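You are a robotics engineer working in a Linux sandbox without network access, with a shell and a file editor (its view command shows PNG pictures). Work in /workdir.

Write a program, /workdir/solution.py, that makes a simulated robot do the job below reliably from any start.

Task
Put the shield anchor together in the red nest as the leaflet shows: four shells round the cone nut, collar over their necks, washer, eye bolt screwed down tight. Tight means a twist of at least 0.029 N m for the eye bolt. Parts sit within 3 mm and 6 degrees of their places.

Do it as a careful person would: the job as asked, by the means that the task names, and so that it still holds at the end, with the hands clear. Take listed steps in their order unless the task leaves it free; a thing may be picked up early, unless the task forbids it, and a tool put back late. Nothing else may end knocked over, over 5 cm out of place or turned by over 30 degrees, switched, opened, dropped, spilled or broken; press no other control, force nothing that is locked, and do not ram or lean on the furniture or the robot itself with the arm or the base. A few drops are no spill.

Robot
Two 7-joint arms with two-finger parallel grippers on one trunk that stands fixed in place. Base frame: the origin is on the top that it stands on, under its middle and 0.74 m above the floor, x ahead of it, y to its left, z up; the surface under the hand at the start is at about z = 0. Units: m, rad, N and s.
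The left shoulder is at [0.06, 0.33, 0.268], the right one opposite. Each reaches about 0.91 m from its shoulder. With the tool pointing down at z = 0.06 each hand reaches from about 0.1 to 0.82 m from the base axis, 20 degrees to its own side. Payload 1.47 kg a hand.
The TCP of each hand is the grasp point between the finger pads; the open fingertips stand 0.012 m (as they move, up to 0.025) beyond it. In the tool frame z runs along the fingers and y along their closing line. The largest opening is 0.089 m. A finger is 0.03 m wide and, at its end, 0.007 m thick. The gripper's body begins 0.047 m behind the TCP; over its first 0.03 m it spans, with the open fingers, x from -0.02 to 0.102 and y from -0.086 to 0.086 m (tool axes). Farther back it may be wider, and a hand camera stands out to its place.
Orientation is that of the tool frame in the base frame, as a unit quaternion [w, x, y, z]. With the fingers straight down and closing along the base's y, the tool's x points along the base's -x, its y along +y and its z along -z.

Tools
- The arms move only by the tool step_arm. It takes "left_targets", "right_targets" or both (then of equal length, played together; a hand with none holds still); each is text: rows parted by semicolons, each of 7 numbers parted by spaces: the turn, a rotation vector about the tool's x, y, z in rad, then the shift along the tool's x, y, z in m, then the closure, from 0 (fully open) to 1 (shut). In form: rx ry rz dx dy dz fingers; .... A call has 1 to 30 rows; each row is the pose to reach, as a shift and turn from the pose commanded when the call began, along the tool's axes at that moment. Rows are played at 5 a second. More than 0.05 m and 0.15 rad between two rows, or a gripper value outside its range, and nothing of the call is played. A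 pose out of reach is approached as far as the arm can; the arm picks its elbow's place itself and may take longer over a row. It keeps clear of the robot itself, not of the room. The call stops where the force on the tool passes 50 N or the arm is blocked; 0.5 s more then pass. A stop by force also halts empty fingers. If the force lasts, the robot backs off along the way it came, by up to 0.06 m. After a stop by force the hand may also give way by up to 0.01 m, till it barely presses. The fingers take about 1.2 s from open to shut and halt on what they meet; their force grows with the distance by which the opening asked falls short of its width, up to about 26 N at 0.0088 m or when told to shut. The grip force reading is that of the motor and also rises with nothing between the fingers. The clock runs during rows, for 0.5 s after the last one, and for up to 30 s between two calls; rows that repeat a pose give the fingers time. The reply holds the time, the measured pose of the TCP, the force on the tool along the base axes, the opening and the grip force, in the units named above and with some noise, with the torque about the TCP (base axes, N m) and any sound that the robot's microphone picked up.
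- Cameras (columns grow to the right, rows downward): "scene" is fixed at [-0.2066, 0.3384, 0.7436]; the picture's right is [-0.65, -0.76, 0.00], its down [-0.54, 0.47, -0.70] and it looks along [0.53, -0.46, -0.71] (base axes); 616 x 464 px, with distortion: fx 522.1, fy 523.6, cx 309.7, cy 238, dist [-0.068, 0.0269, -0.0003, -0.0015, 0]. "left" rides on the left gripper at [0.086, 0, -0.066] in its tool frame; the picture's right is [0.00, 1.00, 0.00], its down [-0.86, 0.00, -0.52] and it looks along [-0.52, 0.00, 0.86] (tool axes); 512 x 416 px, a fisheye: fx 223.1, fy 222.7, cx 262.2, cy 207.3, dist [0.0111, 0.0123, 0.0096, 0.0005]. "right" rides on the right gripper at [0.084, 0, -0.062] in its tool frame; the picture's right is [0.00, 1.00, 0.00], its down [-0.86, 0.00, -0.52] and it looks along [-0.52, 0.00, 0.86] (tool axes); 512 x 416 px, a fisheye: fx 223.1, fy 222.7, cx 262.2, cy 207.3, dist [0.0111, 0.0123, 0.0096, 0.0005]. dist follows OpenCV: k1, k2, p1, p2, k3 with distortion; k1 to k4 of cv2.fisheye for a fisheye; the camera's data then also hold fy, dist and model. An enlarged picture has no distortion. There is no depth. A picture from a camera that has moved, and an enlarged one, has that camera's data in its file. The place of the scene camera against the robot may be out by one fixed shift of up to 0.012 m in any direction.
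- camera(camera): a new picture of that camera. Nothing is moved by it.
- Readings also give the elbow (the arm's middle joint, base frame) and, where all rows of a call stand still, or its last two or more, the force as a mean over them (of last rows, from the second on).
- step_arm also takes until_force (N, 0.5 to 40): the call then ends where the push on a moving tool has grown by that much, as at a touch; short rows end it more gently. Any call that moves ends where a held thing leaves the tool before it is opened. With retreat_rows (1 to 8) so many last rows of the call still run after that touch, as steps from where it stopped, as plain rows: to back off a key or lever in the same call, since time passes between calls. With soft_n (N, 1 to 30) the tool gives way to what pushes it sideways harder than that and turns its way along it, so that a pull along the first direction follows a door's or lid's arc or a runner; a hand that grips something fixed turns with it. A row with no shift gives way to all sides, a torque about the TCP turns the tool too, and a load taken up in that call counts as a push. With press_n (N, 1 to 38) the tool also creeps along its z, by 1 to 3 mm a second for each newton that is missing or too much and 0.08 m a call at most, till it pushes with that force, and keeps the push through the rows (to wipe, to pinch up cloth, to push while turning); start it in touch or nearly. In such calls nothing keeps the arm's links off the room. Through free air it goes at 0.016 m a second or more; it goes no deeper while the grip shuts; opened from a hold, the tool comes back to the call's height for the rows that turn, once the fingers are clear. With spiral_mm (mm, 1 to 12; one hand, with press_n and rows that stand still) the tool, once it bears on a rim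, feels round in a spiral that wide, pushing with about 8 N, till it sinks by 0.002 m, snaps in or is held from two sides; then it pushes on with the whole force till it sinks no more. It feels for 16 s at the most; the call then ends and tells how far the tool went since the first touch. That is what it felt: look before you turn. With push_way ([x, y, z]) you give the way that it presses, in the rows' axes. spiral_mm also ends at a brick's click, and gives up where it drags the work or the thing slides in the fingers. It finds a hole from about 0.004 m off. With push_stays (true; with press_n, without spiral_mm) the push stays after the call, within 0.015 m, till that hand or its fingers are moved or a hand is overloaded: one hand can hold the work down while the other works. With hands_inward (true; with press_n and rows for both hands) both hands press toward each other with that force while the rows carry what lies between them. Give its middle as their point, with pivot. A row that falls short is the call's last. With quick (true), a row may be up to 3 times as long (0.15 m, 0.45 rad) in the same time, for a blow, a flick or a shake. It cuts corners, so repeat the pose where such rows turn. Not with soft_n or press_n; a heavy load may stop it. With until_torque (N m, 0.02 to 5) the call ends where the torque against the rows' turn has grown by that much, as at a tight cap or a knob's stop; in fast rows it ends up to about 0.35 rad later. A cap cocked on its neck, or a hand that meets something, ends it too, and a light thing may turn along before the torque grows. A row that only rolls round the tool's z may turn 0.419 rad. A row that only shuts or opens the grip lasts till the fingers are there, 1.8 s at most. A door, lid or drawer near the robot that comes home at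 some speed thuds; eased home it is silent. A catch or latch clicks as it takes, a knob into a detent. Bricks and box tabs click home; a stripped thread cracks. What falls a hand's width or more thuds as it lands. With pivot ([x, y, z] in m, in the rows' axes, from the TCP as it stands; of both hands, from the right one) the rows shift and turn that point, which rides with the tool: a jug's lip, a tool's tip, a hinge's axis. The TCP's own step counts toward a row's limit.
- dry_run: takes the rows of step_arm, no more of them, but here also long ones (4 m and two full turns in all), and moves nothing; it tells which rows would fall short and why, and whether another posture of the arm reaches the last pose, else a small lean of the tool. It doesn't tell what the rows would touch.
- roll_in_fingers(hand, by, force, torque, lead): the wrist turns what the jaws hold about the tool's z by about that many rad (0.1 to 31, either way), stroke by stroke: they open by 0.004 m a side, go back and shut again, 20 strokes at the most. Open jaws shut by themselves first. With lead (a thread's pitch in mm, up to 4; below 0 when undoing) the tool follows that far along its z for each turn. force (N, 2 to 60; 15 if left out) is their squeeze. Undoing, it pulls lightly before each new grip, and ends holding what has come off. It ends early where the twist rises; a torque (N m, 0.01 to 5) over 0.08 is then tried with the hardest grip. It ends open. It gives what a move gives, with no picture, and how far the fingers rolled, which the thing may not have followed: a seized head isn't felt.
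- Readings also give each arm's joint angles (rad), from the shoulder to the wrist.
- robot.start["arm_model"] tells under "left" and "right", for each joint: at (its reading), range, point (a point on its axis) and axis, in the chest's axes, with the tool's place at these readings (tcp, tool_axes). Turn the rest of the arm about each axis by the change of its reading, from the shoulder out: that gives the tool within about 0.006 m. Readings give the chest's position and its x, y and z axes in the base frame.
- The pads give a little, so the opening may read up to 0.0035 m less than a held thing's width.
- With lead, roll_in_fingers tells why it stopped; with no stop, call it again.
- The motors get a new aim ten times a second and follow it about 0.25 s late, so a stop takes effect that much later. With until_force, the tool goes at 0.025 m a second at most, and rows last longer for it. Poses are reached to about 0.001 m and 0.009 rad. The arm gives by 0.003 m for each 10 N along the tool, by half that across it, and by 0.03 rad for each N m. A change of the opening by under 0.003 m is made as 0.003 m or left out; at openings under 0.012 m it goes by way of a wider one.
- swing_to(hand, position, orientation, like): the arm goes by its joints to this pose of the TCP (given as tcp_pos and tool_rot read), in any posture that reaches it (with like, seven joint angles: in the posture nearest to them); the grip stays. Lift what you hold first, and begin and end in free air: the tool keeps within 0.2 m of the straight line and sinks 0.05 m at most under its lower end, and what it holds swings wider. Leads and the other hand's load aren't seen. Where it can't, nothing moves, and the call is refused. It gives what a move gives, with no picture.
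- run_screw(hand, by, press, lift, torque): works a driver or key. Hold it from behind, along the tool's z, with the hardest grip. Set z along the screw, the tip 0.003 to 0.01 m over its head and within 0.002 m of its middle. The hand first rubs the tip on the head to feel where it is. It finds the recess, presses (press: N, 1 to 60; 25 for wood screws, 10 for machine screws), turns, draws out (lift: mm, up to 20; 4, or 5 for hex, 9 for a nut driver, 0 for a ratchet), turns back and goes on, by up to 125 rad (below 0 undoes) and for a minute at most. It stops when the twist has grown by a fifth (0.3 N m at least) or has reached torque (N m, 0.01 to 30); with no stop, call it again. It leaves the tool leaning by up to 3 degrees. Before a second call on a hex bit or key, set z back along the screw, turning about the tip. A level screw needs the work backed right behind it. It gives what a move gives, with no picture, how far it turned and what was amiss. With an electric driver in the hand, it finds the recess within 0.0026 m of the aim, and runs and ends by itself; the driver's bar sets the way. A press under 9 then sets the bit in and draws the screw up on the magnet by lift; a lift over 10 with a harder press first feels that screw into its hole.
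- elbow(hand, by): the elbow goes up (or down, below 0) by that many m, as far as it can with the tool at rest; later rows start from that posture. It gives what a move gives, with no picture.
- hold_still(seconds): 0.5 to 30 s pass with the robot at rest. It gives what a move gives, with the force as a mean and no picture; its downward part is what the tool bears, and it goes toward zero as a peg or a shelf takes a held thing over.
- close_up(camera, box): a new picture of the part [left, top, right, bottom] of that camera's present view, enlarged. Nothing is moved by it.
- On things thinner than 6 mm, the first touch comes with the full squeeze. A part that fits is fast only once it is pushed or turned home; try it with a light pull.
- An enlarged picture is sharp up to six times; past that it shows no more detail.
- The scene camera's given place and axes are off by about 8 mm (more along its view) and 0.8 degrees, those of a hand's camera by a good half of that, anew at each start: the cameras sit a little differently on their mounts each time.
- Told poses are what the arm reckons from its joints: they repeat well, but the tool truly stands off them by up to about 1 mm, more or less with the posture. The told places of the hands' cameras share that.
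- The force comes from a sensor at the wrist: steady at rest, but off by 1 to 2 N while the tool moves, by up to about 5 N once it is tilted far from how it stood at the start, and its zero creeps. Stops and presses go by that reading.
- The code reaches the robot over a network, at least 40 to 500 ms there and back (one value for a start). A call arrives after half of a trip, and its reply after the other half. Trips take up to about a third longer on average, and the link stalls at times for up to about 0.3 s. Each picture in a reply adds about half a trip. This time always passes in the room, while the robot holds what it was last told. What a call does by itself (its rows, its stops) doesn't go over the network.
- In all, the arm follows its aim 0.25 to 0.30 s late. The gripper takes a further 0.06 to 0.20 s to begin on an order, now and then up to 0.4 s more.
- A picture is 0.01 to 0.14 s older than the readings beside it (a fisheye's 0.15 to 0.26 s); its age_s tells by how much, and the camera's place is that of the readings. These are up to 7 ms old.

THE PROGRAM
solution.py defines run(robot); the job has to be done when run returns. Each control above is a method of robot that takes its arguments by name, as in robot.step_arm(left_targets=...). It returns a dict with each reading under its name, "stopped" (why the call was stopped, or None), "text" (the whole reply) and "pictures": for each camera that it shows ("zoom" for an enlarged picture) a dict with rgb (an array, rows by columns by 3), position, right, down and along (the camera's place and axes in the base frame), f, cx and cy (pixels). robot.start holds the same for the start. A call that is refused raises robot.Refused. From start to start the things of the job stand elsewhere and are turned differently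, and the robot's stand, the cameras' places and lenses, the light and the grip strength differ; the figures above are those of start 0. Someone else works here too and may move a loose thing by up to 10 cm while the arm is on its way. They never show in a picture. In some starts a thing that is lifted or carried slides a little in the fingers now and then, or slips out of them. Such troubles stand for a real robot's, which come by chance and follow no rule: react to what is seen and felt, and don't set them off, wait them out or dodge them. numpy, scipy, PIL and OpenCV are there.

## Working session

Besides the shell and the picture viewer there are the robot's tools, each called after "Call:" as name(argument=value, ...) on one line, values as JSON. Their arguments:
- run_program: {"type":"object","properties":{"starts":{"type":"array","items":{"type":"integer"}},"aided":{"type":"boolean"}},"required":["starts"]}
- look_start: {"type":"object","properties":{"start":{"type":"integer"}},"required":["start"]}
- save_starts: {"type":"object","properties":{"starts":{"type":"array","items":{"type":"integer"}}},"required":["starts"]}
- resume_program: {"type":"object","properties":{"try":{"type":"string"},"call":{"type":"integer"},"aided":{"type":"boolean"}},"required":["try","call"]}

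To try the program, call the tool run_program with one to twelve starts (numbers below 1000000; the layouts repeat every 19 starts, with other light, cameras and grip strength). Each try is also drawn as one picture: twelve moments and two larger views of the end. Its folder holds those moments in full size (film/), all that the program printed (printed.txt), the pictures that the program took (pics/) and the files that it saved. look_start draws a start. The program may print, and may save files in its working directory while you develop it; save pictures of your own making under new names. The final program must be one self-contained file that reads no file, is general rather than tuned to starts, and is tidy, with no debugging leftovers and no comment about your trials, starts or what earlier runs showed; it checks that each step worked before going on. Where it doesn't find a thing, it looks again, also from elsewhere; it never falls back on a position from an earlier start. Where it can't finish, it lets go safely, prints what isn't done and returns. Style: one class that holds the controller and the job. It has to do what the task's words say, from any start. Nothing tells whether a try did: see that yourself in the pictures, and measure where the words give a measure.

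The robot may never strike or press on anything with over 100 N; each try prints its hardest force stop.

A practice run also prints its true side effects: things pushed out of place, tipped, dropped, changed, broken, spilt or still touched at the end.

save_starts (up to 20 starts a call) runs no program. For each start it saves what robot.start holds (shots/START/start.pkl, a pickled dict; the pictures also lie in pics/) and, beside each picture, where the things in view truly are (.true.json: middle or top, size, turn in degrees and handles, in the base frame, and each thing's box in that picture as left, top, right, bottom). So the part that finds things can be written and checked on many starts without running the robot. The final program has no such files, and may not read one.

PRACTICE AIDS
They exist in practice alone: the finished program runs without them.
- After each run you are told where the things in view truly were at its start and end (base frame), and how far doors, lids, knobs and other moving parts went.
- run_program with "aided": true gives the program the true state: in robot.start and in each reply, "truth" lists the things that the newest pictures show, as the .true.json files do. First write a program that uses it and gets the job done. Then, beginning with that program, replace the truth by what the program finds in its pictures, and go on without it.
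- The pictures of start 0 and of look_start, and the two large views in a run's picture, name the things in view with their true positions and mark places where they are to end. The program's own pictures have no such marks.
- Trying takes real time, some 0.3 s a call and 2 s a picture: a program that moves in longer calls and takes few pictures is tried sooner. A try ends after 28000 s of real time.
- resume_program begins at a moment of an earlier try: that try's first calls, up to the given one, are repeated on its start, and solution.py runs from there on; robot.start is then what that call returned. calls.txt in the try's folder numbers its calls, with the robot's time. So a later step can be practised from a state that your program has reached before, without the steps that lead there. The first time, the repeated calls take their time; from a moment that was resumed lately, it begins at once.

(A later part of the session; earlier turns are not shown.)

```bash
cd /workdir && cat src/p5_job.py | head -c 29000
```

```text
# ----------------------------------------------------------------------------- the job

class AnchorFitter:
    """Drives the hands, keeps track of the things and puts the anchor together.

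    A step that does not come out as it should raises RuntimeError, and the job goes on
    from whatever the hands then hold and the cameras see.
    """

    def __init__(self, robot):
        self.robot = robot
        self.hands = [Record(name=name, side=side, foot=np.array([60.0, 330 * side, 0]), opening=OPEN,
                             load=None, calibrated=False) for name, side in (('left', 1), ('right', -1))]
        self.hands[0].other, self.hands[1].other = self.hands[::-1]
        self.read(robot.start)
        for hand in self.hands:
            hand.lens = robot.start['pictures'][hand.name]
            hand.mount = hand.told_mount = inverse(hand.pose) @ camera_pose(hand.lens)
        self.trunk = [thing('mast', MAST, frame()), thing('foot of the mast', MAST_FOOT, frame()),
                      *[thing('foot of an arm', ARM_FOOT, frame(hand.foot)) for hand in self.hands]]
        self.leaflet, self.nest = thing('leaflet', LEAFLET), thing('nest', NEST)
        self.bolt_holder, self.shell_holder = thing('bolt holder', BOLT_HOLDER), thing('shell holder', SHELL_HOLDER)
        self.fixtures = [self.leaflet, self.nest, self.bolt_holder, self.shell_holder]
        self.shells = [thing(f'shell {number}', SHELL) for number in (1, 2, 3, 4)]
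        for shell, facing in zip(self.shells, (0, PI, PI / 2, -PI / 2)):
            shell.facing = facing
        self.nut, self.collar = thing('cone nut', NUT), thing('collar', COLLAR)
        self.washer, self.bolt = thing('washer', WASHER), thing('eye bolt', BOLT)
        self.parts = [self.nut, *self.shells, self.collar, self.washer, self.bolt]
        for part in self.parts:
            part.seated = False

    def known(self, *without):
        """The things whose places are known."""
        return [item for item in self.trunk + self.fixtures + self.parts
                if item.pose is not None and not any(item is other for other in without)]

    def stack(self):
        return [part for part in self.parts if part.seated]

    def holder(self, part):
        return next((hand for hand in self.hands if hand.load is part), None)

    # ---- moving

    def read(self, reply):
        for hand in self.hands:
            w, x, y, z = reply[f'{hand.name}_tool_rot']
            hand.pose = frame(1000 * np.array(reply[f'{hand.name}_tcp_pos']), Rotation.from_quat([x, y, z, w]).as_rotvec())
            hand.width = 1000 * reply[f'{hand.name}_gripper_width']
            hand.shape = hand_shape(round(hand.width))
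            hand.twist = hand.side * reply[f'{hand.name}_joint angles'][6]
            hand.force, hand.torque = np.array(reply[f'{hand.name}_wrist_force']), np.array(reply[f'{hand.name}_ft_torque'])
            if hand.load:
                hand.load.pose = hand.pose @ hand.hold

    @staticmethod
    def rows(hand, poses):
        moves = inverse(hand.pose) @ np.array(poses)
        turns = turn_of(moves)
        for before, turn in zip(turns, turns[1:]):
            if norm(turn - before) > PI:                          # past half a turn: keep counting up
                turn -= 2 * PI * unit(turn)
        table = np.c_[turns, moves[:, :3, 3] / 1000, np.full(len(moves), 1 - hand.opening / OPEN)]
        return {f'{hand.name}_targets': ';'.join(' '.join(f'{value:.5f}' for value in row) for row in table)}

    def play(self, hand, poses, **options):
        """Moves the hand through the poses, and tells whether a limit in the options ended that early."""
        for first in range(0, len(poses), 20):
            reply = self.robot.step_arm(**self.rows(hand, poses[first:first + 20]), **options)
            self.read(reply)
            for each in self.hands:
                if each.load and each.width < each.held_width - 3:
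                    lost, each.load = each.load, None
                    lost.pose = None
                    raise RuntimeError(f'the {lost.name} slipped out of the {each.name} hand')
            if reply['stopped'] and not options:
                raise RuntimeError(f'the {hand.name} arm was stopped: {reply["stopped"]}')
            if reply['stopped']:
                return True
        return False

    def set_fingers(self, hand, opening):
        if abs(hand.opening - opening) > 1:
            hand.opening = opening
            self.play(hand, [hand.pose] * 2)

    def settle(self, hand, goal, point=(0, 0, 24)):
        """Goes straight to the goal, and makes up for what this point of the tool falls short by."""
        for _ in range(3):
            if norm(carry(goal, point) - carry(hand.pose, point)) < 0.25 and apart(goal, hand.pose) < 1.5:
                break
            self.play(hand, straight(hand.pose, goal, 15) + [goal])

    def feel(self, hand, goal, step, force=4):
        """Goes straight towards the goal, and tells whether it touched something on the way."""
        return self.play(hand, straight(hand.pose, goal, step), until_force=force)

    def bodies(self, hand, opening):
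        """The hand and its load, in the tool frame."""
        if hand.load:
            return [Record(shape=hand.shape, pose=frame()), Record(shape=hand.load.shape, pose=hand.hold)]
        return [Record(shape=hand_shape(round(opening)), pose=frame())]

    def route(self, hand, goal, opening):
        """The clearest way to the goal: up, across and down."""
        bodies, obstacles = self.bodies(hand, opening), [*self.known(hand.load), hand.other]
        points, ways = surface(bodies), []
        if apart(hand.pose, goal) < 25:
            return straight(hand.pose, goal)
        for height in (125, 170, 225, 280):
            start, end = (raised(pose, max(0, height - carry(pose, points)[:, 2].min())) for pose in (hand.pose, goal))
            across = sweep(hand, start, end)
            gap = clearance(bodies, across, obstacles)
            ways.append((min(gap, 22) - height / 100, straight(hand.pose, start) + across + straight(end, goal, 30)))
            if gap >= 22:
                break
        merit, way = max(ways, key=lambda way: way[0])
        return way if merit > 2 else None

    def travel(self, hand, goal, opening=OPEN):
        way = self.route(hand, goal, opening)
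        if way is None:
            raise RuntimeError(f'there is no clear way for the {hand.name} hand')
        if apart(hand.pose, goal) > 3:
            hand.opening = hand.opening if hand.load else opening
            self.play(hand, way + [goal])
        if not hand.load:
            self.set_fingers(hand, opening)
        if apart(hand.pose, goal) > 15:
            raise RuntimeError(f'the {hand.name} hand fell short of its goal')

    def park(self, hand):
        self.travel(hand, downward((280, 410 * hand.side, 310), hand.side * PI / 2))

    def choose(self, plans, obstacles):
        """The cheapest plan whose poses are clear of the obstacles and within the arm's reach."""
        for plan in plans:
            plan.gap = None
            plan.cost += 0.2 * min(1, apart(plan.hand.pose, plan.poses[0]) / 40)
        refusals = 0
        while refusals < 10:
            plan = min(plans, key=lambda plan: plan.cost)
            if plan.cost > 12:
                break
            if plan.gap is None:
                plan.gap = clearance(self.bodies(plan.hand, plan.opening), plan.poses, obstacles)
                plan.cost += 5 / max(plan.gap + 0.3, 0.01) - 0.15
                continue
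            if self.reaches(plan):
                return plan
            refusals += 1
            for other in plans:
                if other.hand is plan.hand:
                    other.cost += 1 / max(apart(other.poses[-1], plan.poses[-1]) / 20, 0.01) ** 2
        raise RuntimeError('no hand has a clear way there')

    def reaches(self, plan):
        way = self.route(plan.hand, plan.poses[0], plan.opening)
        if way is None:
            return False
        way = way[:-1][::len(way) // 14 + 1] + [plan.poses[0], plan.poses[-1]]
        return 'fall short' not in self.robot.dry_run(**self.rows(plan.hand, way))['text']

    # ---- looking

    def look(self, hand, centre=None, radius=None, drift=0.01):
        """A list of one view from the hand's camera: all it sees, or the part round a centre if that shows."""
        if centre is None:
            picture = self.robot.camera(camera=hand.name)['pictures'][hand.name]
        else:
            camera, size = hand.pose @ hand.mount, np.array(hand.lens['rgb'].shape[1::-1])
            pixel = project(hand.lens, camera, centre)
            if norm(pixel - size / 2) > 235 or not 10 < pixel[1] < 0.8 * size[1]:
                return []
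            half = hand.lens['f'] * radius / norm(centre - camera[:3, 3])
            box = np.clip(np.round([*(pixel - half), *(pixel + half)]), 0, [*size, *size])
            picture = self.robot.close_up(camera=hand.name, box=[int(side) for side in box])['pictures']['zoom']
        return [Record(image=features(picture['rgb']), lens=picture, drift=drift, fields={},
                       camera=camera_pose(picture) @ inverse(hand.told_mount) @ hand.mount,
                       hands=[Record(shape=each.shape, pose=each.pose) for each in self.hands])]

    def calibrate(self, hand):
        """Finds how the camera truly sits on the hand, from where it shows the open fingers."""
        wide = self.look(hand)
        close = [view for y in (-46, 46) for view in self.look(hand, carry(hand.pose, (0, y, -5)), 30)]
        for view in wide + close:
            view.camera, view.hands = hand.told_mount, []
        fingers = Record(shape=finger_outline(), kind=Record(size=60), pose=frame(),
                         axes=frame((0, 0, -10), turn_of(hand.told_mount)), slack=np.array([3.5, 3.5, 7, 0.008, 0.008, 0.008]))
        align(fingers, wide)
        fit([fingers], wide, (2, 1.5, 1))
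        fit([fingers], close, (1.5, 1, 0.6, 0.4, 0.3))
        if fingers.match > 0.75:
            hand.mount, hand.calibrated = inverse(fingers.pose) @ hand.told_mount, True

    def survey(self, wanted):
        """Looks over the whole table and finds afresh all that is loose, until the wanted part is among it."""
        for shift, height in ((0, 310), (-60, 270), (30, 340)):
            wide = []
            for x, y, heading in ((300, 170, -2.5), (280, 410, PI / 2), (290, 170, 0)):
                for hand in self.hands:
                    self.travel(hand, downward((x + shift, y * hand.side, height), heading * hand.side))
                    if not hand.calibrated:
                        self.calibrate(hand)
                wide += [view for hand in self.hands if hand.calibrated for view in self.look(hand, drift=0.7)]
            for item in self.fixtures + self.parts:
                if not (item is self.nest or getattr(item, 'seated', False)):
                    item.pose = None
            if all(hand.calibrated for hand in self.hands) and self.find_fixtures(wide):
                self.find_in_holders()
                self.find_on_table(wide)
                if wanted.pose is not None:
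                    return
        raise RuntimeError(f'the {wanted.name} is not to be seen')

    def close_ups(self, centre, radius):
        return [view for hand in self.hands for view in self.look(hand, centre, radius, 0.7)]

    def find_fixtures(self, wide):
        for item in self.fixtures:
            if item.pose is None:
                near, step = 280 if item is self.leaflet else 50, item.kind.step
                cells = grid(np.arange(near, 620, step), np.arange(-420, 460, step))
                found = search(item.kind, cells, wide, wide, self.known())
                item.pose = found.pose if found.match > 0.42 else None
            if item is self.nest and item.pose is not None:
                refine(item, self.close_ups(middle(item), 70), self.known(item))
        return self.leaflet.pose is not None and self.nest.pose is not None

    def missing(self, sort):
        return next((part for part in self.parts if part.kind is sort and part.pose is None), None)

    def find_in_holders(self):
        for holder, sort, slots in ((self.shell_holder, SHELL, SHELL_SLOTS), (self.bolt_holder, WASHER, [WASHER_PEG])):
            if holder.pose is None or not self.missing(sort):
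                continue
            views = self.close_ups(middle(holder) + (0, 0, 25), 100)
            fit([loosened(holder, 2, 0.002, 0.03, 0.2)], views, (3, 2, 1.5), self.known(holder))
            for slot in slots:
                found = loosened(thing('', sort, holder.pose @ slot), 1, 0.01, 0.05, 0.05)
                fit([found], views, (2.5, 1.5, 1), self.known())
                if found.match > 0.5 and self.missing(sort):
                    self.missing(sort).pose = found.pose

    def find_on_table(self, wide):
        for cells in brass_patches(wide, self.known()):
            views = self.close_ups(np.r_[cells.mean(0), 10], norm(np.ptp(cells, axis=0)) / 2 + 15)
            while views:
                wanted = [part for part in map(self.missing, (BOLT, SHELL, NUT, WASHER, COLLAR)) if part]
                found = [(search(part.kind, cells, wide, views, self.known()), part) for part in wanted]
                found = [(item, part) for item, part in found if item.match > 0.5]
                if not found:
                    break
                item, part = max(found, key=lambda pair: pair[0].merit + 0.1 * np.log(pair[0].kind.size))
                part.pose = item.pose
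                cells = cells[distance_to([part], np.c_[cells, np.full(len(cells), 10)], 20) > 15]
                if len(cells) < 60:
                    break

    def locate(self, hand, part, slack):
        """Measures the part, and what lies right beside it, as this hand sees them."""
        giver = self.holder(part)
        views = self.look(hand, middle(part), part.kind.size + 12)
        if part.kind is SHELL or giver:
            views += self.look(hand, carry(part.pose, part.kind.top[0]), 30)
        if giver:
            views += self.look(giver, middle(part), part.kind.size + 12, 2)
        beside = [loosened(item, 1.5, 0.002, 0.02, 0.3) for item in self.fixtures[1:]
                  if item.pose is not None and distance_to([item], surface([part]), 20).min() < 20]
        found = loosened(Record(**vars(part)), slack, slack / (50 if giver else 150), slack / 60, slack if giver else 0.05)
        if views:
            align(found, views, self.known(part))
            fit([found, *beside], views, (2, 1.2, 0.8, 0.6), self.known(part, *beside))
        if not views or found.match < 0.42:
            part.pose = part.pose if giver else None
            raise RuntimeError(f'the {part.name} is not where it was')
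        part.pose = found.pose
        if giver:
            giver.hold = inverse(giver.pose) @ part.pose

    # ---- taking hold

    def grip_plans(self, part, end, hands):
        width, plans = getattr(part.kind, end)[2], []
        points = hand_shape(round(width)).surface
        for grip, doubt in grips(part, end):
            goal = part.pose @ grip
            goal = backed(goal, max(0, 0.7 - carry(goal, points)[:, 2].min()))
            hover = backed(goal, max(45, (145 - goal[2, 3]) / max(-goal[2, 2], 0.8)))
            for hand in hands:
                cost = strain(hand, goal) + doubt
                if part.kind is SHELL and end == 'top':
                    cost += strain(hand, self.seat(part, part.facing) @ grip)
                plans += [Record(hand=hand, grip=inverse(part.pose) @ goal, width=width, opening=max(12.5, width + spare),
                                 poses=[hover, *straight(hover, goal, 16)], cost=cost + extra)
                          for spare, extra in ((15, 0), (8, 0.6))]
        return plans

    def take(self, part, end, hands):
        """Looks at the part from close by and shuts one of the hands on that end of it."""
        giver, plan = self.holder(part), None
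        for _ in range(4):
            earlier, plan = plan, self.choose(self.grip_plans(part, end, hands), self.known(part) + [giver] * bool(giver))
            hand = plan.hand
            if earlier and earlier.hand is hand and apart(hand.pose, plan.poses[0]) < 25:
                break
            if not giver:
                self.park(hand.other)
            self.travel(hand, plan.poses[0], plan.opening)
            self.locate(hand, part, 3)
        self.set_fingers(hand, plan.opening)
        self.settle(hand, plan.poses[0])
        try:
            if self.feel(hand, backed(plan.poses[-1], 12), 5) or self.feel(hand, backed(plan.poses[-1], 2), 2.5):
                raise RuntimeError(f'the fingers met something on the way to the {part.name}')
            self.locate(hand, part, 1.5)
            goal = part.pose @ plan.grip
            goal[:3, :3] = plan.poses[-1][:3, :3]
            self.settle(hand, backed(goal, 2))
            if self.feel(hand, goal, 1):
                self.settle(hand, backed(hand.pose, 0.5))
            self.set_fingers(hand, 0)
            if abs(hand.width - plan.width) > 2.5:
                self.set_fingers(hand, plan.opening)
                raise RuntimeError(f'the fingers did not shut on the {part.name}')
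        except RuntimeError:
            self.play(hand, straight(hand.pose, plan.poses[0], 20))
            raise
        if giver:
            self.release(giver, 110)
        hand.load, hand.end, hand.held_width, hand.hold = part, end, hand.width, inverse(plan.grip)
        part.seated = False
        if not giver:
            if self.feel(hand, backed(hand.pose, 35), 5, 15):
                self.release(hand, 45)
                raise RuntimeError(f'the {part.name} is caught on something')
            self.play(hand, straight(hand.pose, plan.poses[0], 25))

    def release(self, hand, retreat):
        hand.load = None
        self.set_fingers(hand, max(12.5, hand.width + 8))
        self.play(hand, straight(hand.pose, backed(hand.pose, 12), 6) + straight(backed(hand.pose, 12), backed(hand.pose, retreat), 25))

    def pick_up(self, part):
        if part.pose is None:
            self.survey(part)
        upright = part.pose[2, 2]
        end = 'top' if upright > 0.7 else 'bottom' if upright < -0.7 and hasattr(part.kind, 'bottom') else 'side'
        self.take(part, end, self.hands)

    def hand_over(self, part):
        """One hand holds the part out level, which stands it up, and the other takes it by the top."""
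        giver, plans = self.holder(part), []
        self.park(giver.other)
        for x, y, z, swing, pitch in grid((330, 390), (-160, -80, 0, 80, 160), (290, 340), (0, 0.35), (PI / 2, 1.35)):
            heading = heading_of((x, y) - giver.foot[:2]) - giver.side * swing
            pose = frame((x, y, z), (0, 0, heading)) @ frame(turn=(0, -pitch, 0)) @ downward((0, 0, 0), 0)
            taking = min(strain(giver.other, pose @ giver.hold @ grip) for grip, lean in list(grips(part, 'top'))[::1 + 11 * part.kind.round])
            over_nest = max(0, 1 - norm((x, y) - self.nest.pose[:2, 3]) / 130)
            plans.append(Record(hand=giver, opening=0, poses=[pose, backed(pose, 110)],
                                cost=strain(giver, pose) - pitch ** 2 + taking + over_nest + z / 500))
        self.travel(giver, self.choose(plans, self.known(part)).poses[0])
        self.take(part, 'top', [giver.other])
        self.park(giver)

    # ---- putting in

    def seat(self, part, spin):
        """The pose in which the part belongs in the nest, turned by the spin."""
        return frame(self.nest.pose[:3, 3] + (0, 0, part.kind.seat), (0, 0, heading_of(self.nest.pose[:, 0]) + spin))

    def entry(self, part, spin):
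        """The pose from which the part goes down: centred on whatever it has to go over or into."""
        pose = raised(self.seat(part, spin), part.kind.entry)
        under = self.shells if part is self.collar else [self.collar] if part is self.washer else [self.washer] * (part is self.bolt)
        if under:
            pose[:2, 3] = np.mean([carry(item.pose, item.kind.top[0])[:2] for item in under], 0)
        return pose

    def watch(self, hand, focus):
        """Puts the hand where its camera has the focus in view from the side."""
        plans = []
        for heading, distance in grid(hand.side * np.radians([60, 75, 90, 105, 120]), (215, 260)):
            pose = downward(focus + distance * np.array([np.cos(heading), np.sin(heading), 0.75]), heading)
            plans.append(Record(hand=hand, opening=OPEN, poses=[pose], cost=strain(hand, pose) + distance / 200))
        self.travel(hand, self.choose(plans, [*self.known(), hand.other]).poses[0])

    def sight(self, hand, part, axes, slack):
        """Measures the part together with the nest and what is in it, from both hands."""
        top = carry(part.pose, part.kind.top[0])
        spots = [(np.r_[self.nest.pose[:2, 3], 35], 50)]
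        if part.kind is not NUT:
            spots.append((np.r_[self.nest.pose[:2, 3], 125], 38))
        if part is self.bolt:
            spots.append((top - (0, 0, 45), 55))
        views = [view for centre, radius in spots for view in self.look(hand, centre, radius)]
        views += self.look(hand.other, (spots[0][0] + top) / 2, norm(top - spots[0][0]) / 2 + 45, 1.5)
        below = [item for item in self.stack() if item is not part]
        others = self.known(part, self.nest, *below)
        for reaches, slackness in (((3, 2, 1.2), 1.5), ((1.2, 0.8, 0.6), 0.5)):
            before = self.nest.pose
            views = fit([loosened(self.nest, slackness, 0.001, 0.01, 0.1)], views, reaches, self.known(self.nest))
            for item in below:
                item.pose = self.nest.pose @ inverse(before) @ item.pose
        part.axes, part.slack = axes, np.array(slack)
        align(part, views, self.known(part))
        things = [part, loosened(self.nest, 0.3, 0.001, 0.003),
                  *[loosened(item, 0.5, 0.015, 0.03, 0.3, frame(item.pose[:3, 3])) for item in below]]
        fit(things, views, (1.5, 1, 0.7, 0.5), others)

    def put_in(self, part):
        hand, sort = self.holder(part), part.kind
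        aside = frame((14 * (sort is SHELL), 0, 0))
        plans = []
        for spin in [part.facing] if sort is SHELL else SPINS:
            poses = [raised(self.entry(part, spin) @ aside, 18), raised(self.seat(part, spin), sort.release)]
            poses = [pose @ inverse(hand.hold) for pose in poses]
            plans.append(Record(hand=hand, opening=0, poses=poses, spin=spin,
                                cost=strain(hand, poses[1]) - 0.25 * hand.side * poses[1][1, 0]))
        self.park(hand.other)
        plan = self.choose(plans, self.known(part, self.nest, *self.stack()))
        self.travel(hand, plan.poses[0])
        self.watch(hand.other, np.r_[self.nest.pose[:2, 3], 60 if sort is NUT else 110])
        for _ in range(3):
            self.sight(hand, part, hand.pose @ frame((0, 0, 15)), (2, 0.4, 2.5, 0.01, 0.06, 0.03))
            if part.match < 0.4:
                raise RuntimeError(f'the {part.name} is not to be seen in the fingers')
            hand.hold = inverse(hand.pose) @ part.pose
            tool = inverse(hand.hold)
            entry, foot = self.entry(part, plan.spin), carry(hand.hold, (0, 0, sort.shape.low[2]))
            self.settle(hand, entry @ aside @ tool, foot)
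            if sort is SHELL:
                self.feel(hand, entry @ tool, 1.5, 3)
                self.settle(hand, entry @ tool, foot)
            home = raised(self.seat(part, plan.spin), sort.release - 2 * (sort is not SHELL))
            if part is self.washer:
                home[:2, 3] = entry[:2, 3]
            self.feel(hand, home @ tool, 2, 8)
            if part.pose[2, 3] - self.seat(part, 0)[2, 3] < sort.release + 2:
                break
            self.play(hand, straight(hand.pose, entry @ tool, 8) + straight(entry @ tool, raised(entry @ aside, 18) @ tool, 8))
        else:
            raise RuntimeError(f'the {part.name} does not go in')
        self.release(hand, 45)
        self.check_seated(hand, part, plan.spin)

    def check_seated(self, hand, part, spin):
        seat = raised(self.seat(part, spin), part.kind.release * (part is self.bolt))
        part.pose = seat.copy()
        self.sight(hand, part, frame(seat[:3, 3]), (1, 1, 3, 0.015, 0.015, 0.04))
        if part.match < 0.4:
            part.pose = None
            raise RuntimeError(f'the {part.name} is not to be seen in the nest')
        if norm(middle(part) - carry(seat, part.kind.middle)) > 2.5 or part.pose[2, 2] < np.cos(0.08):
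            raise RuntimeError(f'the {part.name} does not sit right')
        part.seated = True

    # ---- the whole job

    def install(self, part):
        for _ in range(6):
            try:
                if not self.holder(part):
                    self.pick_up(part)
                if self.holder(part).end != 'top':
                    self.hand_over(part)
                self.put_in(part)
                return
            except RuntimeError as trouble:
                print(f'Trying again, since {trouble}.')
        raise RuntimeError(f'the {part.name} could not be put in')

    def run(self):
        try:
            for hand in self.hands:
                self.play(hand, straight(hand.pose, raised(hand.pose, max(0, 320 - hand.pose[2, 3]))))
            for part in self.parts:
                self.install(part)
        except (RuntimeError, self.robot.Refused) as trouble:
            print(f'Not done: {trouble}.')


def run(robot):
    AnchorFitter(robot).run()
```

```bash
cd /workdir && cat src/p1_geometry.py src/p2_models.py
```

```text
"""Puts a shield anchor together: cone nut, four shells, collar, washer and eye bolt.

Lengths are in mm and angles in rad; a pose is a 4 x 4 matrix in the base frame. Every
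thing has a small model, whose edges are fitted to the pictures of the hand cameras and
whose solid keeps the hands clear of it.
"""
from functools import lru_cache
from types import SimpleNamespace as Record

import cv2
import numpy as np
from scipy.spatial.transform import Rotation

PI = np.pi
norm = np.linalg.norm
inverse = np.linalg.inv


# ------------------------------------------------------------------------------- poses

def frame(origin=(0, 0, 0), turn=(0, 0, 0)):
    """The pose, or stack of poses, with this origin and rotation vector."""
    origin, turn = np.broadcast_arrays(np.asarray(origin, float), np.asarray(turn, float))
    pose = np.zeros(origin.shape[:-1] + (4, 4))
    rotation = Rotation.from_rotvec(turn.reshape(-1, 3).copy()).as_matrix()
    pose[..., :3, :3] = rotation.reshape(origin.shape + (3,))
    pose[..., :3, 3] = origin
    pose[..., 3, 3] = 1
    return pose


def carry(pose, points):
    """Points given in a pose's own axes, in the axes that the pose is given in."""
    origin = pose[..., None, :3, 3] if pose.ndim > 2 else pose[:3, 3]
    return np.asarray(points, float) @ np.swapaxes(pose[..., :3, :3], -1, -2) + origin


def turn_of(pose):
    return Rotation.from_matrix(pose[..., :3, :3]).as_rotvec()


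def heading_of(vector):
    return np.arctan2(vector[1], vector[0])


def wrap(angle, period=2 * PI):
    return (angle + period / 2) % period - period / 2


def unit(vectors):
    return vectors / np.maximum(norm(vectors, axis=-1, keepdims=True), 1e-9)


def raised(pose, height):
    return frame((0, 0, height)) @ pose


def downward(origin, heading):
    """A tool pose with the fingers down and the camera towards the heading."""
    return frame(origin, (0, 0, heading)) @ frame(turn=(PI, 0, 0))


def grid(*axes):
    return np.stack(np.meshgrid(*axes, indexing='ij'), -1).reshape(-1, len(axes))


# ------------------------------------------------------------------------------ shapes
# A shape has edges and a distance function. An edge point is a row of place, direction
# and radius; with a radius it stands for the outline of a rod round that place.

def solid(edges, distance):
    place, radius = edges[:, :3], abs(edges[:, 6:])
    outward = unit(np.cross(edges[:, 3:6], np.random.default_rng(0).normal(size=place.shape)))
    return Record(edges=edges, distance=distance, surface=place + radius * outward,
                  low=(place - radius).min(0) - 1, high=(place + radius).max(0) + 1)


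def line(start, end, step, radii=(0, 0)):
    start, end = np.array([*start, radii[0]], float), np.array([*end, radii[1]], float)
    count = max(1, round(norm((end - start)[:3]) / step))
    points = start + (end - start) * ((np.arange(count) + 0.5) / count)[:, None]
    return np.c_[points[:, :3], np.tile(unit((end - start)[:3]), (count, 1)), points[:, 3]]


def arc(radius, height, step, half=PI, thickness=0):
    count = max(6, round(2 * half * radius / step))
    angle = half * (2 * (np.arange(count) + 0.5) / count - 1)
    x, y, zero = np.cos(angle), np.sin(angle), np.zeros(count)
    return np.c_[radius * x, radius * y, zero + height, -y, x, zero, zero + thickness]


def block(low, high, step=5.0):
    low, high = np.array(low, float), np.array(high, float)
    corners = grid(*zip(low, high))
    edges = [line(a, b, step) for a in corners for b in corners
             if np.sum(a != b) == 1 and np.all(a <= b)]

    def distance(points):
        out = np.maximum(low - points, points - high)
        return norm(np.maximum(out, 0), axis=-1) + np.minimum(out.max(-1), 0)
    return solid(np.vstack(edges), distance)


def lathe(profile, step=2.5, gap=None):
    """A closed (radius, height) outline turned round z; with a gap, a quarter of that."""
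    profile = np.array(profile, float)
    sides = list(zip(profile, np.roll(profile, -1, 0)))

    def half(radius):
        return PI if gap is None else PI / 4 - np.arcsin(gap / radius)

    def corner(radius, height, sign):
        return radius * np.cos(half(radius)), sign * radius * np.sin(half(radius)), height

    edges = [arc(radius, height, step, half(radius)) for radius, height in profile if radius]
    for (r0, z0), (r1, z1) in sides:
        for sign in (1, -1):
            if gap is not None:
                edges.append(line(corner(r0, z0, sign), corner(r1, z1, sign), step))
            elif z1 - z0 > 3 * abs(r1 - r0) and r0:
                edges.append(line((0, 0, z0), (0, 0, z1), step, (sign * r0, sign * r1)))

    def distance(points):
        x, y, z = np.moveaxis(points, -1, 0)
        r, nearest, inside = np.hypot(x, y), np.inf, False
        for (r0, z0), (r1, z1) in sides:
            if r0 or r1:
                dr, dz, pr, pz = r1 - r0, z1 - z0, r - r0, z - z0
                part = np.clip((pr * dr + pz * dz) / (dr * dr + dz * dz), 0, 1)
                nearest = np.minimum(nearest, (pr - part * dr) ** 2 + (pz - part * dz) ** 2)
                inside = inside ^ (((z0 > z) != (z1 > z)) & ((pr * dz - pz * dr) * dz < 0))
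        result = np.where(inside, -1, 1) * np.sqrt(nearest)
        return result if gap is None else np.maximum(result, (abs(y) - x) / 2 ** 0.5 + gap)
    return solid(np.vstack(edges), distance)


def post(radius, low, high, step=2.5):
    return lathe([(0, low), (radius, low), (radius, high), (0, high)], step)


def ring(radius, thickness, step=4.0):
    def distance(points):
        x, y, z = np.moveaxis(points, -1, 0)
        return np.hypot(np.hypot(x, y) - radius, z) - thickness
    edges = [arc(radius, 0, step, thickness=sign * thickness) for sign in (1, -1)]
    return solid(np.vstack(edges), distance)


def moved(shape, origin=(0, 0, 0), turn=(0, 0, 0)):
    pose = frame(origin, turn)
    back, edges = inverse(pose), shape.edges
    return solid(np.c_[carry(pose, edges[:, :3]), edges[:, 3:6] @ pose[:3, :3].T, edges[:, 6]],
                 lambda points: shape.distance(carry(back, points)))


def joined(*shapes):
    return solid(np.vstack([shape.edges for shape in shapes]),
                 lambda points: np.min([shape.distance(points) for shape in shapes], 0))


def drilled(shape, hole):
    return solid(np.vstack([shape.edges, hole.edges[shape.distance(hole.edges[:, :3]) < 0.1]]),
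                 lambda points: np.maximum(shape.distance(points), -hole.distance(points)))


def distance_to(things, points, limit):
    """How far each point lies from the nearest of the things, up to the limit."""
    nearest = np.full(np.shape(points)[:-1], float(limit))
    low, high = (bound(points, tuple(range(points.ndim - 1)), initial=start)
                 for bound, start in ((np.min, 1e6), (np.max, -1e6)))
    for item in things:
        shape = item.shape
        corners = carry(item.pose, grid(*zip(shape.low, shape.high)))
        if np.all(corners.min(0) < high + limit) and np.all(corners.max(0) > low - limit):
            local = carry(inverse(item.pose), points)
            near = np.all((local > shape.low - limit) & (local < shape.high + limit), -1)
            nearest[near] = np.minimum(nearest[near], shape.distance(local[near]))
    return nearest


# ------------------------------------------------------------------------------ models

OPEN = 88.8                       # the widest opening of the fingers
PITCH = 2.0                       # of the eye bolt's thread
LYING = (0, PI / 2, 0)            # the turn that lays a part's own z along x
FLIPPED = (PI, 0, 0)
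SPINS = np.arange(-PI, PI, PI / 12)


def fingertip(width):
    """How far the fingertips stand beyond the TCP at this opening."""
    return np.sqrt(55 ** 2 - ((width - 17) / 2) ** 2) - 31


def finger_outline():
    """Those edges of the open fingers that the hand's own camera sees well."""
    ends = [((16.7, 2.5, 0), (16.7, 6.4, 0), 1), ((16.7, 6.94, -2), (16.7, 6.94, -35), 2.5),
            ((16.7, 2.5, -37.3), (16.7, 6.4, -37.3), 1.3), ((15.5, 0, -5), (15.5, 0, -33), 3.5),
            ((-13.7, 0, -4), (-13.7, 0, -33), 2.5), ((11, 0, 1.18), (-11, 0, 1.18), 2.2),
            ((11, 0, -36.1), (-11, 0, -36.1), 2.8)]
    edges = np.vstack([line(*end) for end in ends]) + (0, 44.35, 8.66, 0, 0, 0, 0)
    return solid(np.vstack([edges, edges * (1, -1, 1, 1, -1, 1, 1)]), lambda points: np.ones(len(points)))


@lru_cache(None)
def hand_shape(width):
    """The fingers, their links, the body, the camera and the wrist, in the tool frame."""
    y, z = width / 2, fingertip(width)
    finger = joined(block((-15, y, z - 38), (15, y + 7, z), 4),
                    block((-8, y + 7, z - 38), (8, y + 14, z - 11), 6),
                    block((-13, y, z - 56), (13, y + 22, z - 38), 8),
                    block((-17, 0.6 * y + 5, -47), (17, 0.85 * y + 38, z - 56), 10))
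    return joined(finger, moved(finger, turn=(0, 0, PI)),
                  block((-20, -0.6 * y - 59, -80), (20, 0.6 * y + 59, -47), 12),
                  block((-38, -58, -150), (38, 58, -72), 16),
                  block((66, -17, -82), (102, 17, -47), 12),
                  block((38, -9, -130), (92, 9, -82), 16),
                  post(48, -300, -150, 30))


def kind(shape, colour='brass', rests=(), headings=(-PI, PI), step=3.0, round=False, **handling):
    """What is known of a sort of thing: its shape, its colour and the ways it may lie.

    A part also has its seat, the height at which it ends up in the nest; the heights over
    that at which it enters and is let go; and its grips by the top, the side and the bottom:
    the middle of the grip, how far the fingertips go past it, and the width between them.
    """
    points = np.random.default_rng(0).uniform(shape.low - 6, shape.high + 6, (40000, 3))
    depth, outline = shape.distance(points), shape.edges[:, :3]
    return Record(shape=shape, colour=colour, rests=rests or [frame()], headings=headings, step=step, round=round,
                  size=norm(np.ptp(outline, axis=0) + 14) / 2, middle=(outline.min(0) + outline.max(0)) / 2,
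                  body=points[depth < 0][:48], halo=points[(depth > 4) & (depth < 7)][:48], **handling)


SHELL_SLOTS = [frame((x - 9.5, y, 14)) for x in (-34, 34) for y in (-32, 32)]
WASHER_PEG = frame((34, -36, 23))

MAST_FOOT = kind(joined(post(47, 0, 55, 8), post(34, 55, 84, 8), block((-125, -26, 84), (70, 26, 105))))
MAST = kind(post(22, 105, 600, 15))
ARM_FOOT = kind(lathe([(0, 0), (64, 0), (64, 12), (50, 12), (50, 180), (85, 200), (85, 320), (0, 320)], 12))
NEST = kind(joined(drilled(block((-22, -22, 8.5), (22, 22, 37), 4),
                           lathe([(0, 12.5), (13.15, 12.5), (13.15, 35), (15.45, 37), (15.45, 40), (0, 40)], 3)),
                   block((-22, -54, 0), (22, 54, 8.5)),
                   *[moved(post(7.5, 8.5, 14, 8), (0, y, 0)) for y in (-38, 38)]),
            'red', headings=(-PI / 2, PI / 2), step=4.0)
SHELL_HOLDER = kind(joined(block((-62, -58, 0), (62, 58, 14), 8),
                           *[block((x - 8.8, y - 15, 14), (x + 8.8, y + 15, 38), 10)
                             for x in (-34, 34) for y in (-32, 32)]),
                    headings=(PI / 2, 3 * PI / 2), step=6.0)
BOLT_HOLDER = kind(joined(block((-66, -66, 0), (66, 66, 14), 8),
                          drilled(block((12, 12, 14), (60, 60, 58), 6), moved(post(8.4, 14, 58.05, 4), (36, 36, 0))),
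                          moved(post(5.3, 14, 28, 6), (34, -36, 0))), step=6.0)
LEAFLET = kind(moved(block((0, -211, 0), (2, 211, 298), 14), (0, 0, 3), (0, 0.52, 0)),
               None, headings=(-0.5, 0.5), step=16.0)

NUT = kind(lathe([(8.5, 0), (13, 0), (13, 5), (10.8, 5), (9.4, 35), (8.5, 35)], 2.0),
           rests=[frame(), frame((0, 0, 35), FLIPPED), frame((-17, 0, 13.5), (0, PI / 2 + 0.12, 0))], round=True,
           seat=12.5, entry=28, release=0,
           top=((0, 0, 35), 9, 19.4), side=((0, 0, 6), 8, 26), bottom=((0, 0, 0), 9, 26))
SHELL = kind(lathe([(11, 0), (12.8, 0), (12.8, 82), (11.1, 82), (11.1, 90), (9.5, 92),
                    (8.3, 92), (8.3, 33), (9.7, 30)], 2.0, gap=0.55),
             rests=[frame((-46, 0, 12.8), LYING), frame((46, 0, -6.2), (0, -PI / 2, 0))],
             seat=17.5, entry=25, release=10.5, top=((8.68, 0, 92), 8, 4.8), side=((0, 0, 40), 13, 17.3))
COLLAR = kind(lathe([(11.3, 0), (13.15, 0), (13.15, 11), (12.15, 12), (8.7, 12), (8.7, 10), (11.3, 10)], 2.0),
              rests=[frame(), frame((0, 0, 12), FLIPPED), frame((-6, 0, 13.15), LYING)], round=True,
              seat=99.5, entry=13, release=0,
              top=((0, 0, 12), 9, 26.3), side=((0, 0, -11), 8, 26.3), bottom=((0, 0, 0), 4, 26.3))
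WASHER = kind(lathe([(8.5, 0), (15, 0), (15, 3), (8.5, 3)], 2.0), round=True,
              seat=111.5, entry=7, release=0, top=((0, 0, 3), 7, 30))
BOLT = kind(joined(lathe([(0, -80), (6.8, -80), (7.8, -78.5), (7.8, 0), (17.5, 0), (17.5, 4), (11, 11), (0, 11)], 3),
                   moved(ring(24.3, 6.2), (0, 0, 36.5), (PI / 2, 0, 0))),
            rests=[frame((0, 0, 17.5), LYING) @ frame(turn=(0, 0, PI / 2 + roll)) for roll in (-0.4, 0, 0.4)],
            seat=114.5, entry=83, release=12, top=((0, 0, 67), 32, 12.4), side=((0, 0, -19), 9, 15.2))


def thing(name, sort, pose=None):
    return Record(name=name, kind=sort, shape=sort.shape, pose=pose, match=0.0)


def middle(item):
    return carry(item.pose, item.kind.middle)


def loosened(item, shift, tilt, spin=None, lift=None, axes=None):
    """The thing, with the slack for a fit: sideways, up, and about the level and upright axes."""
    item.axes = frame(middle(item)) if axes is None else axes
    item.slack = np.array([shift, shift, shift if lift is None else lift,
                           tilt, tilt, tilt if spin is None else spin])
    return item
```

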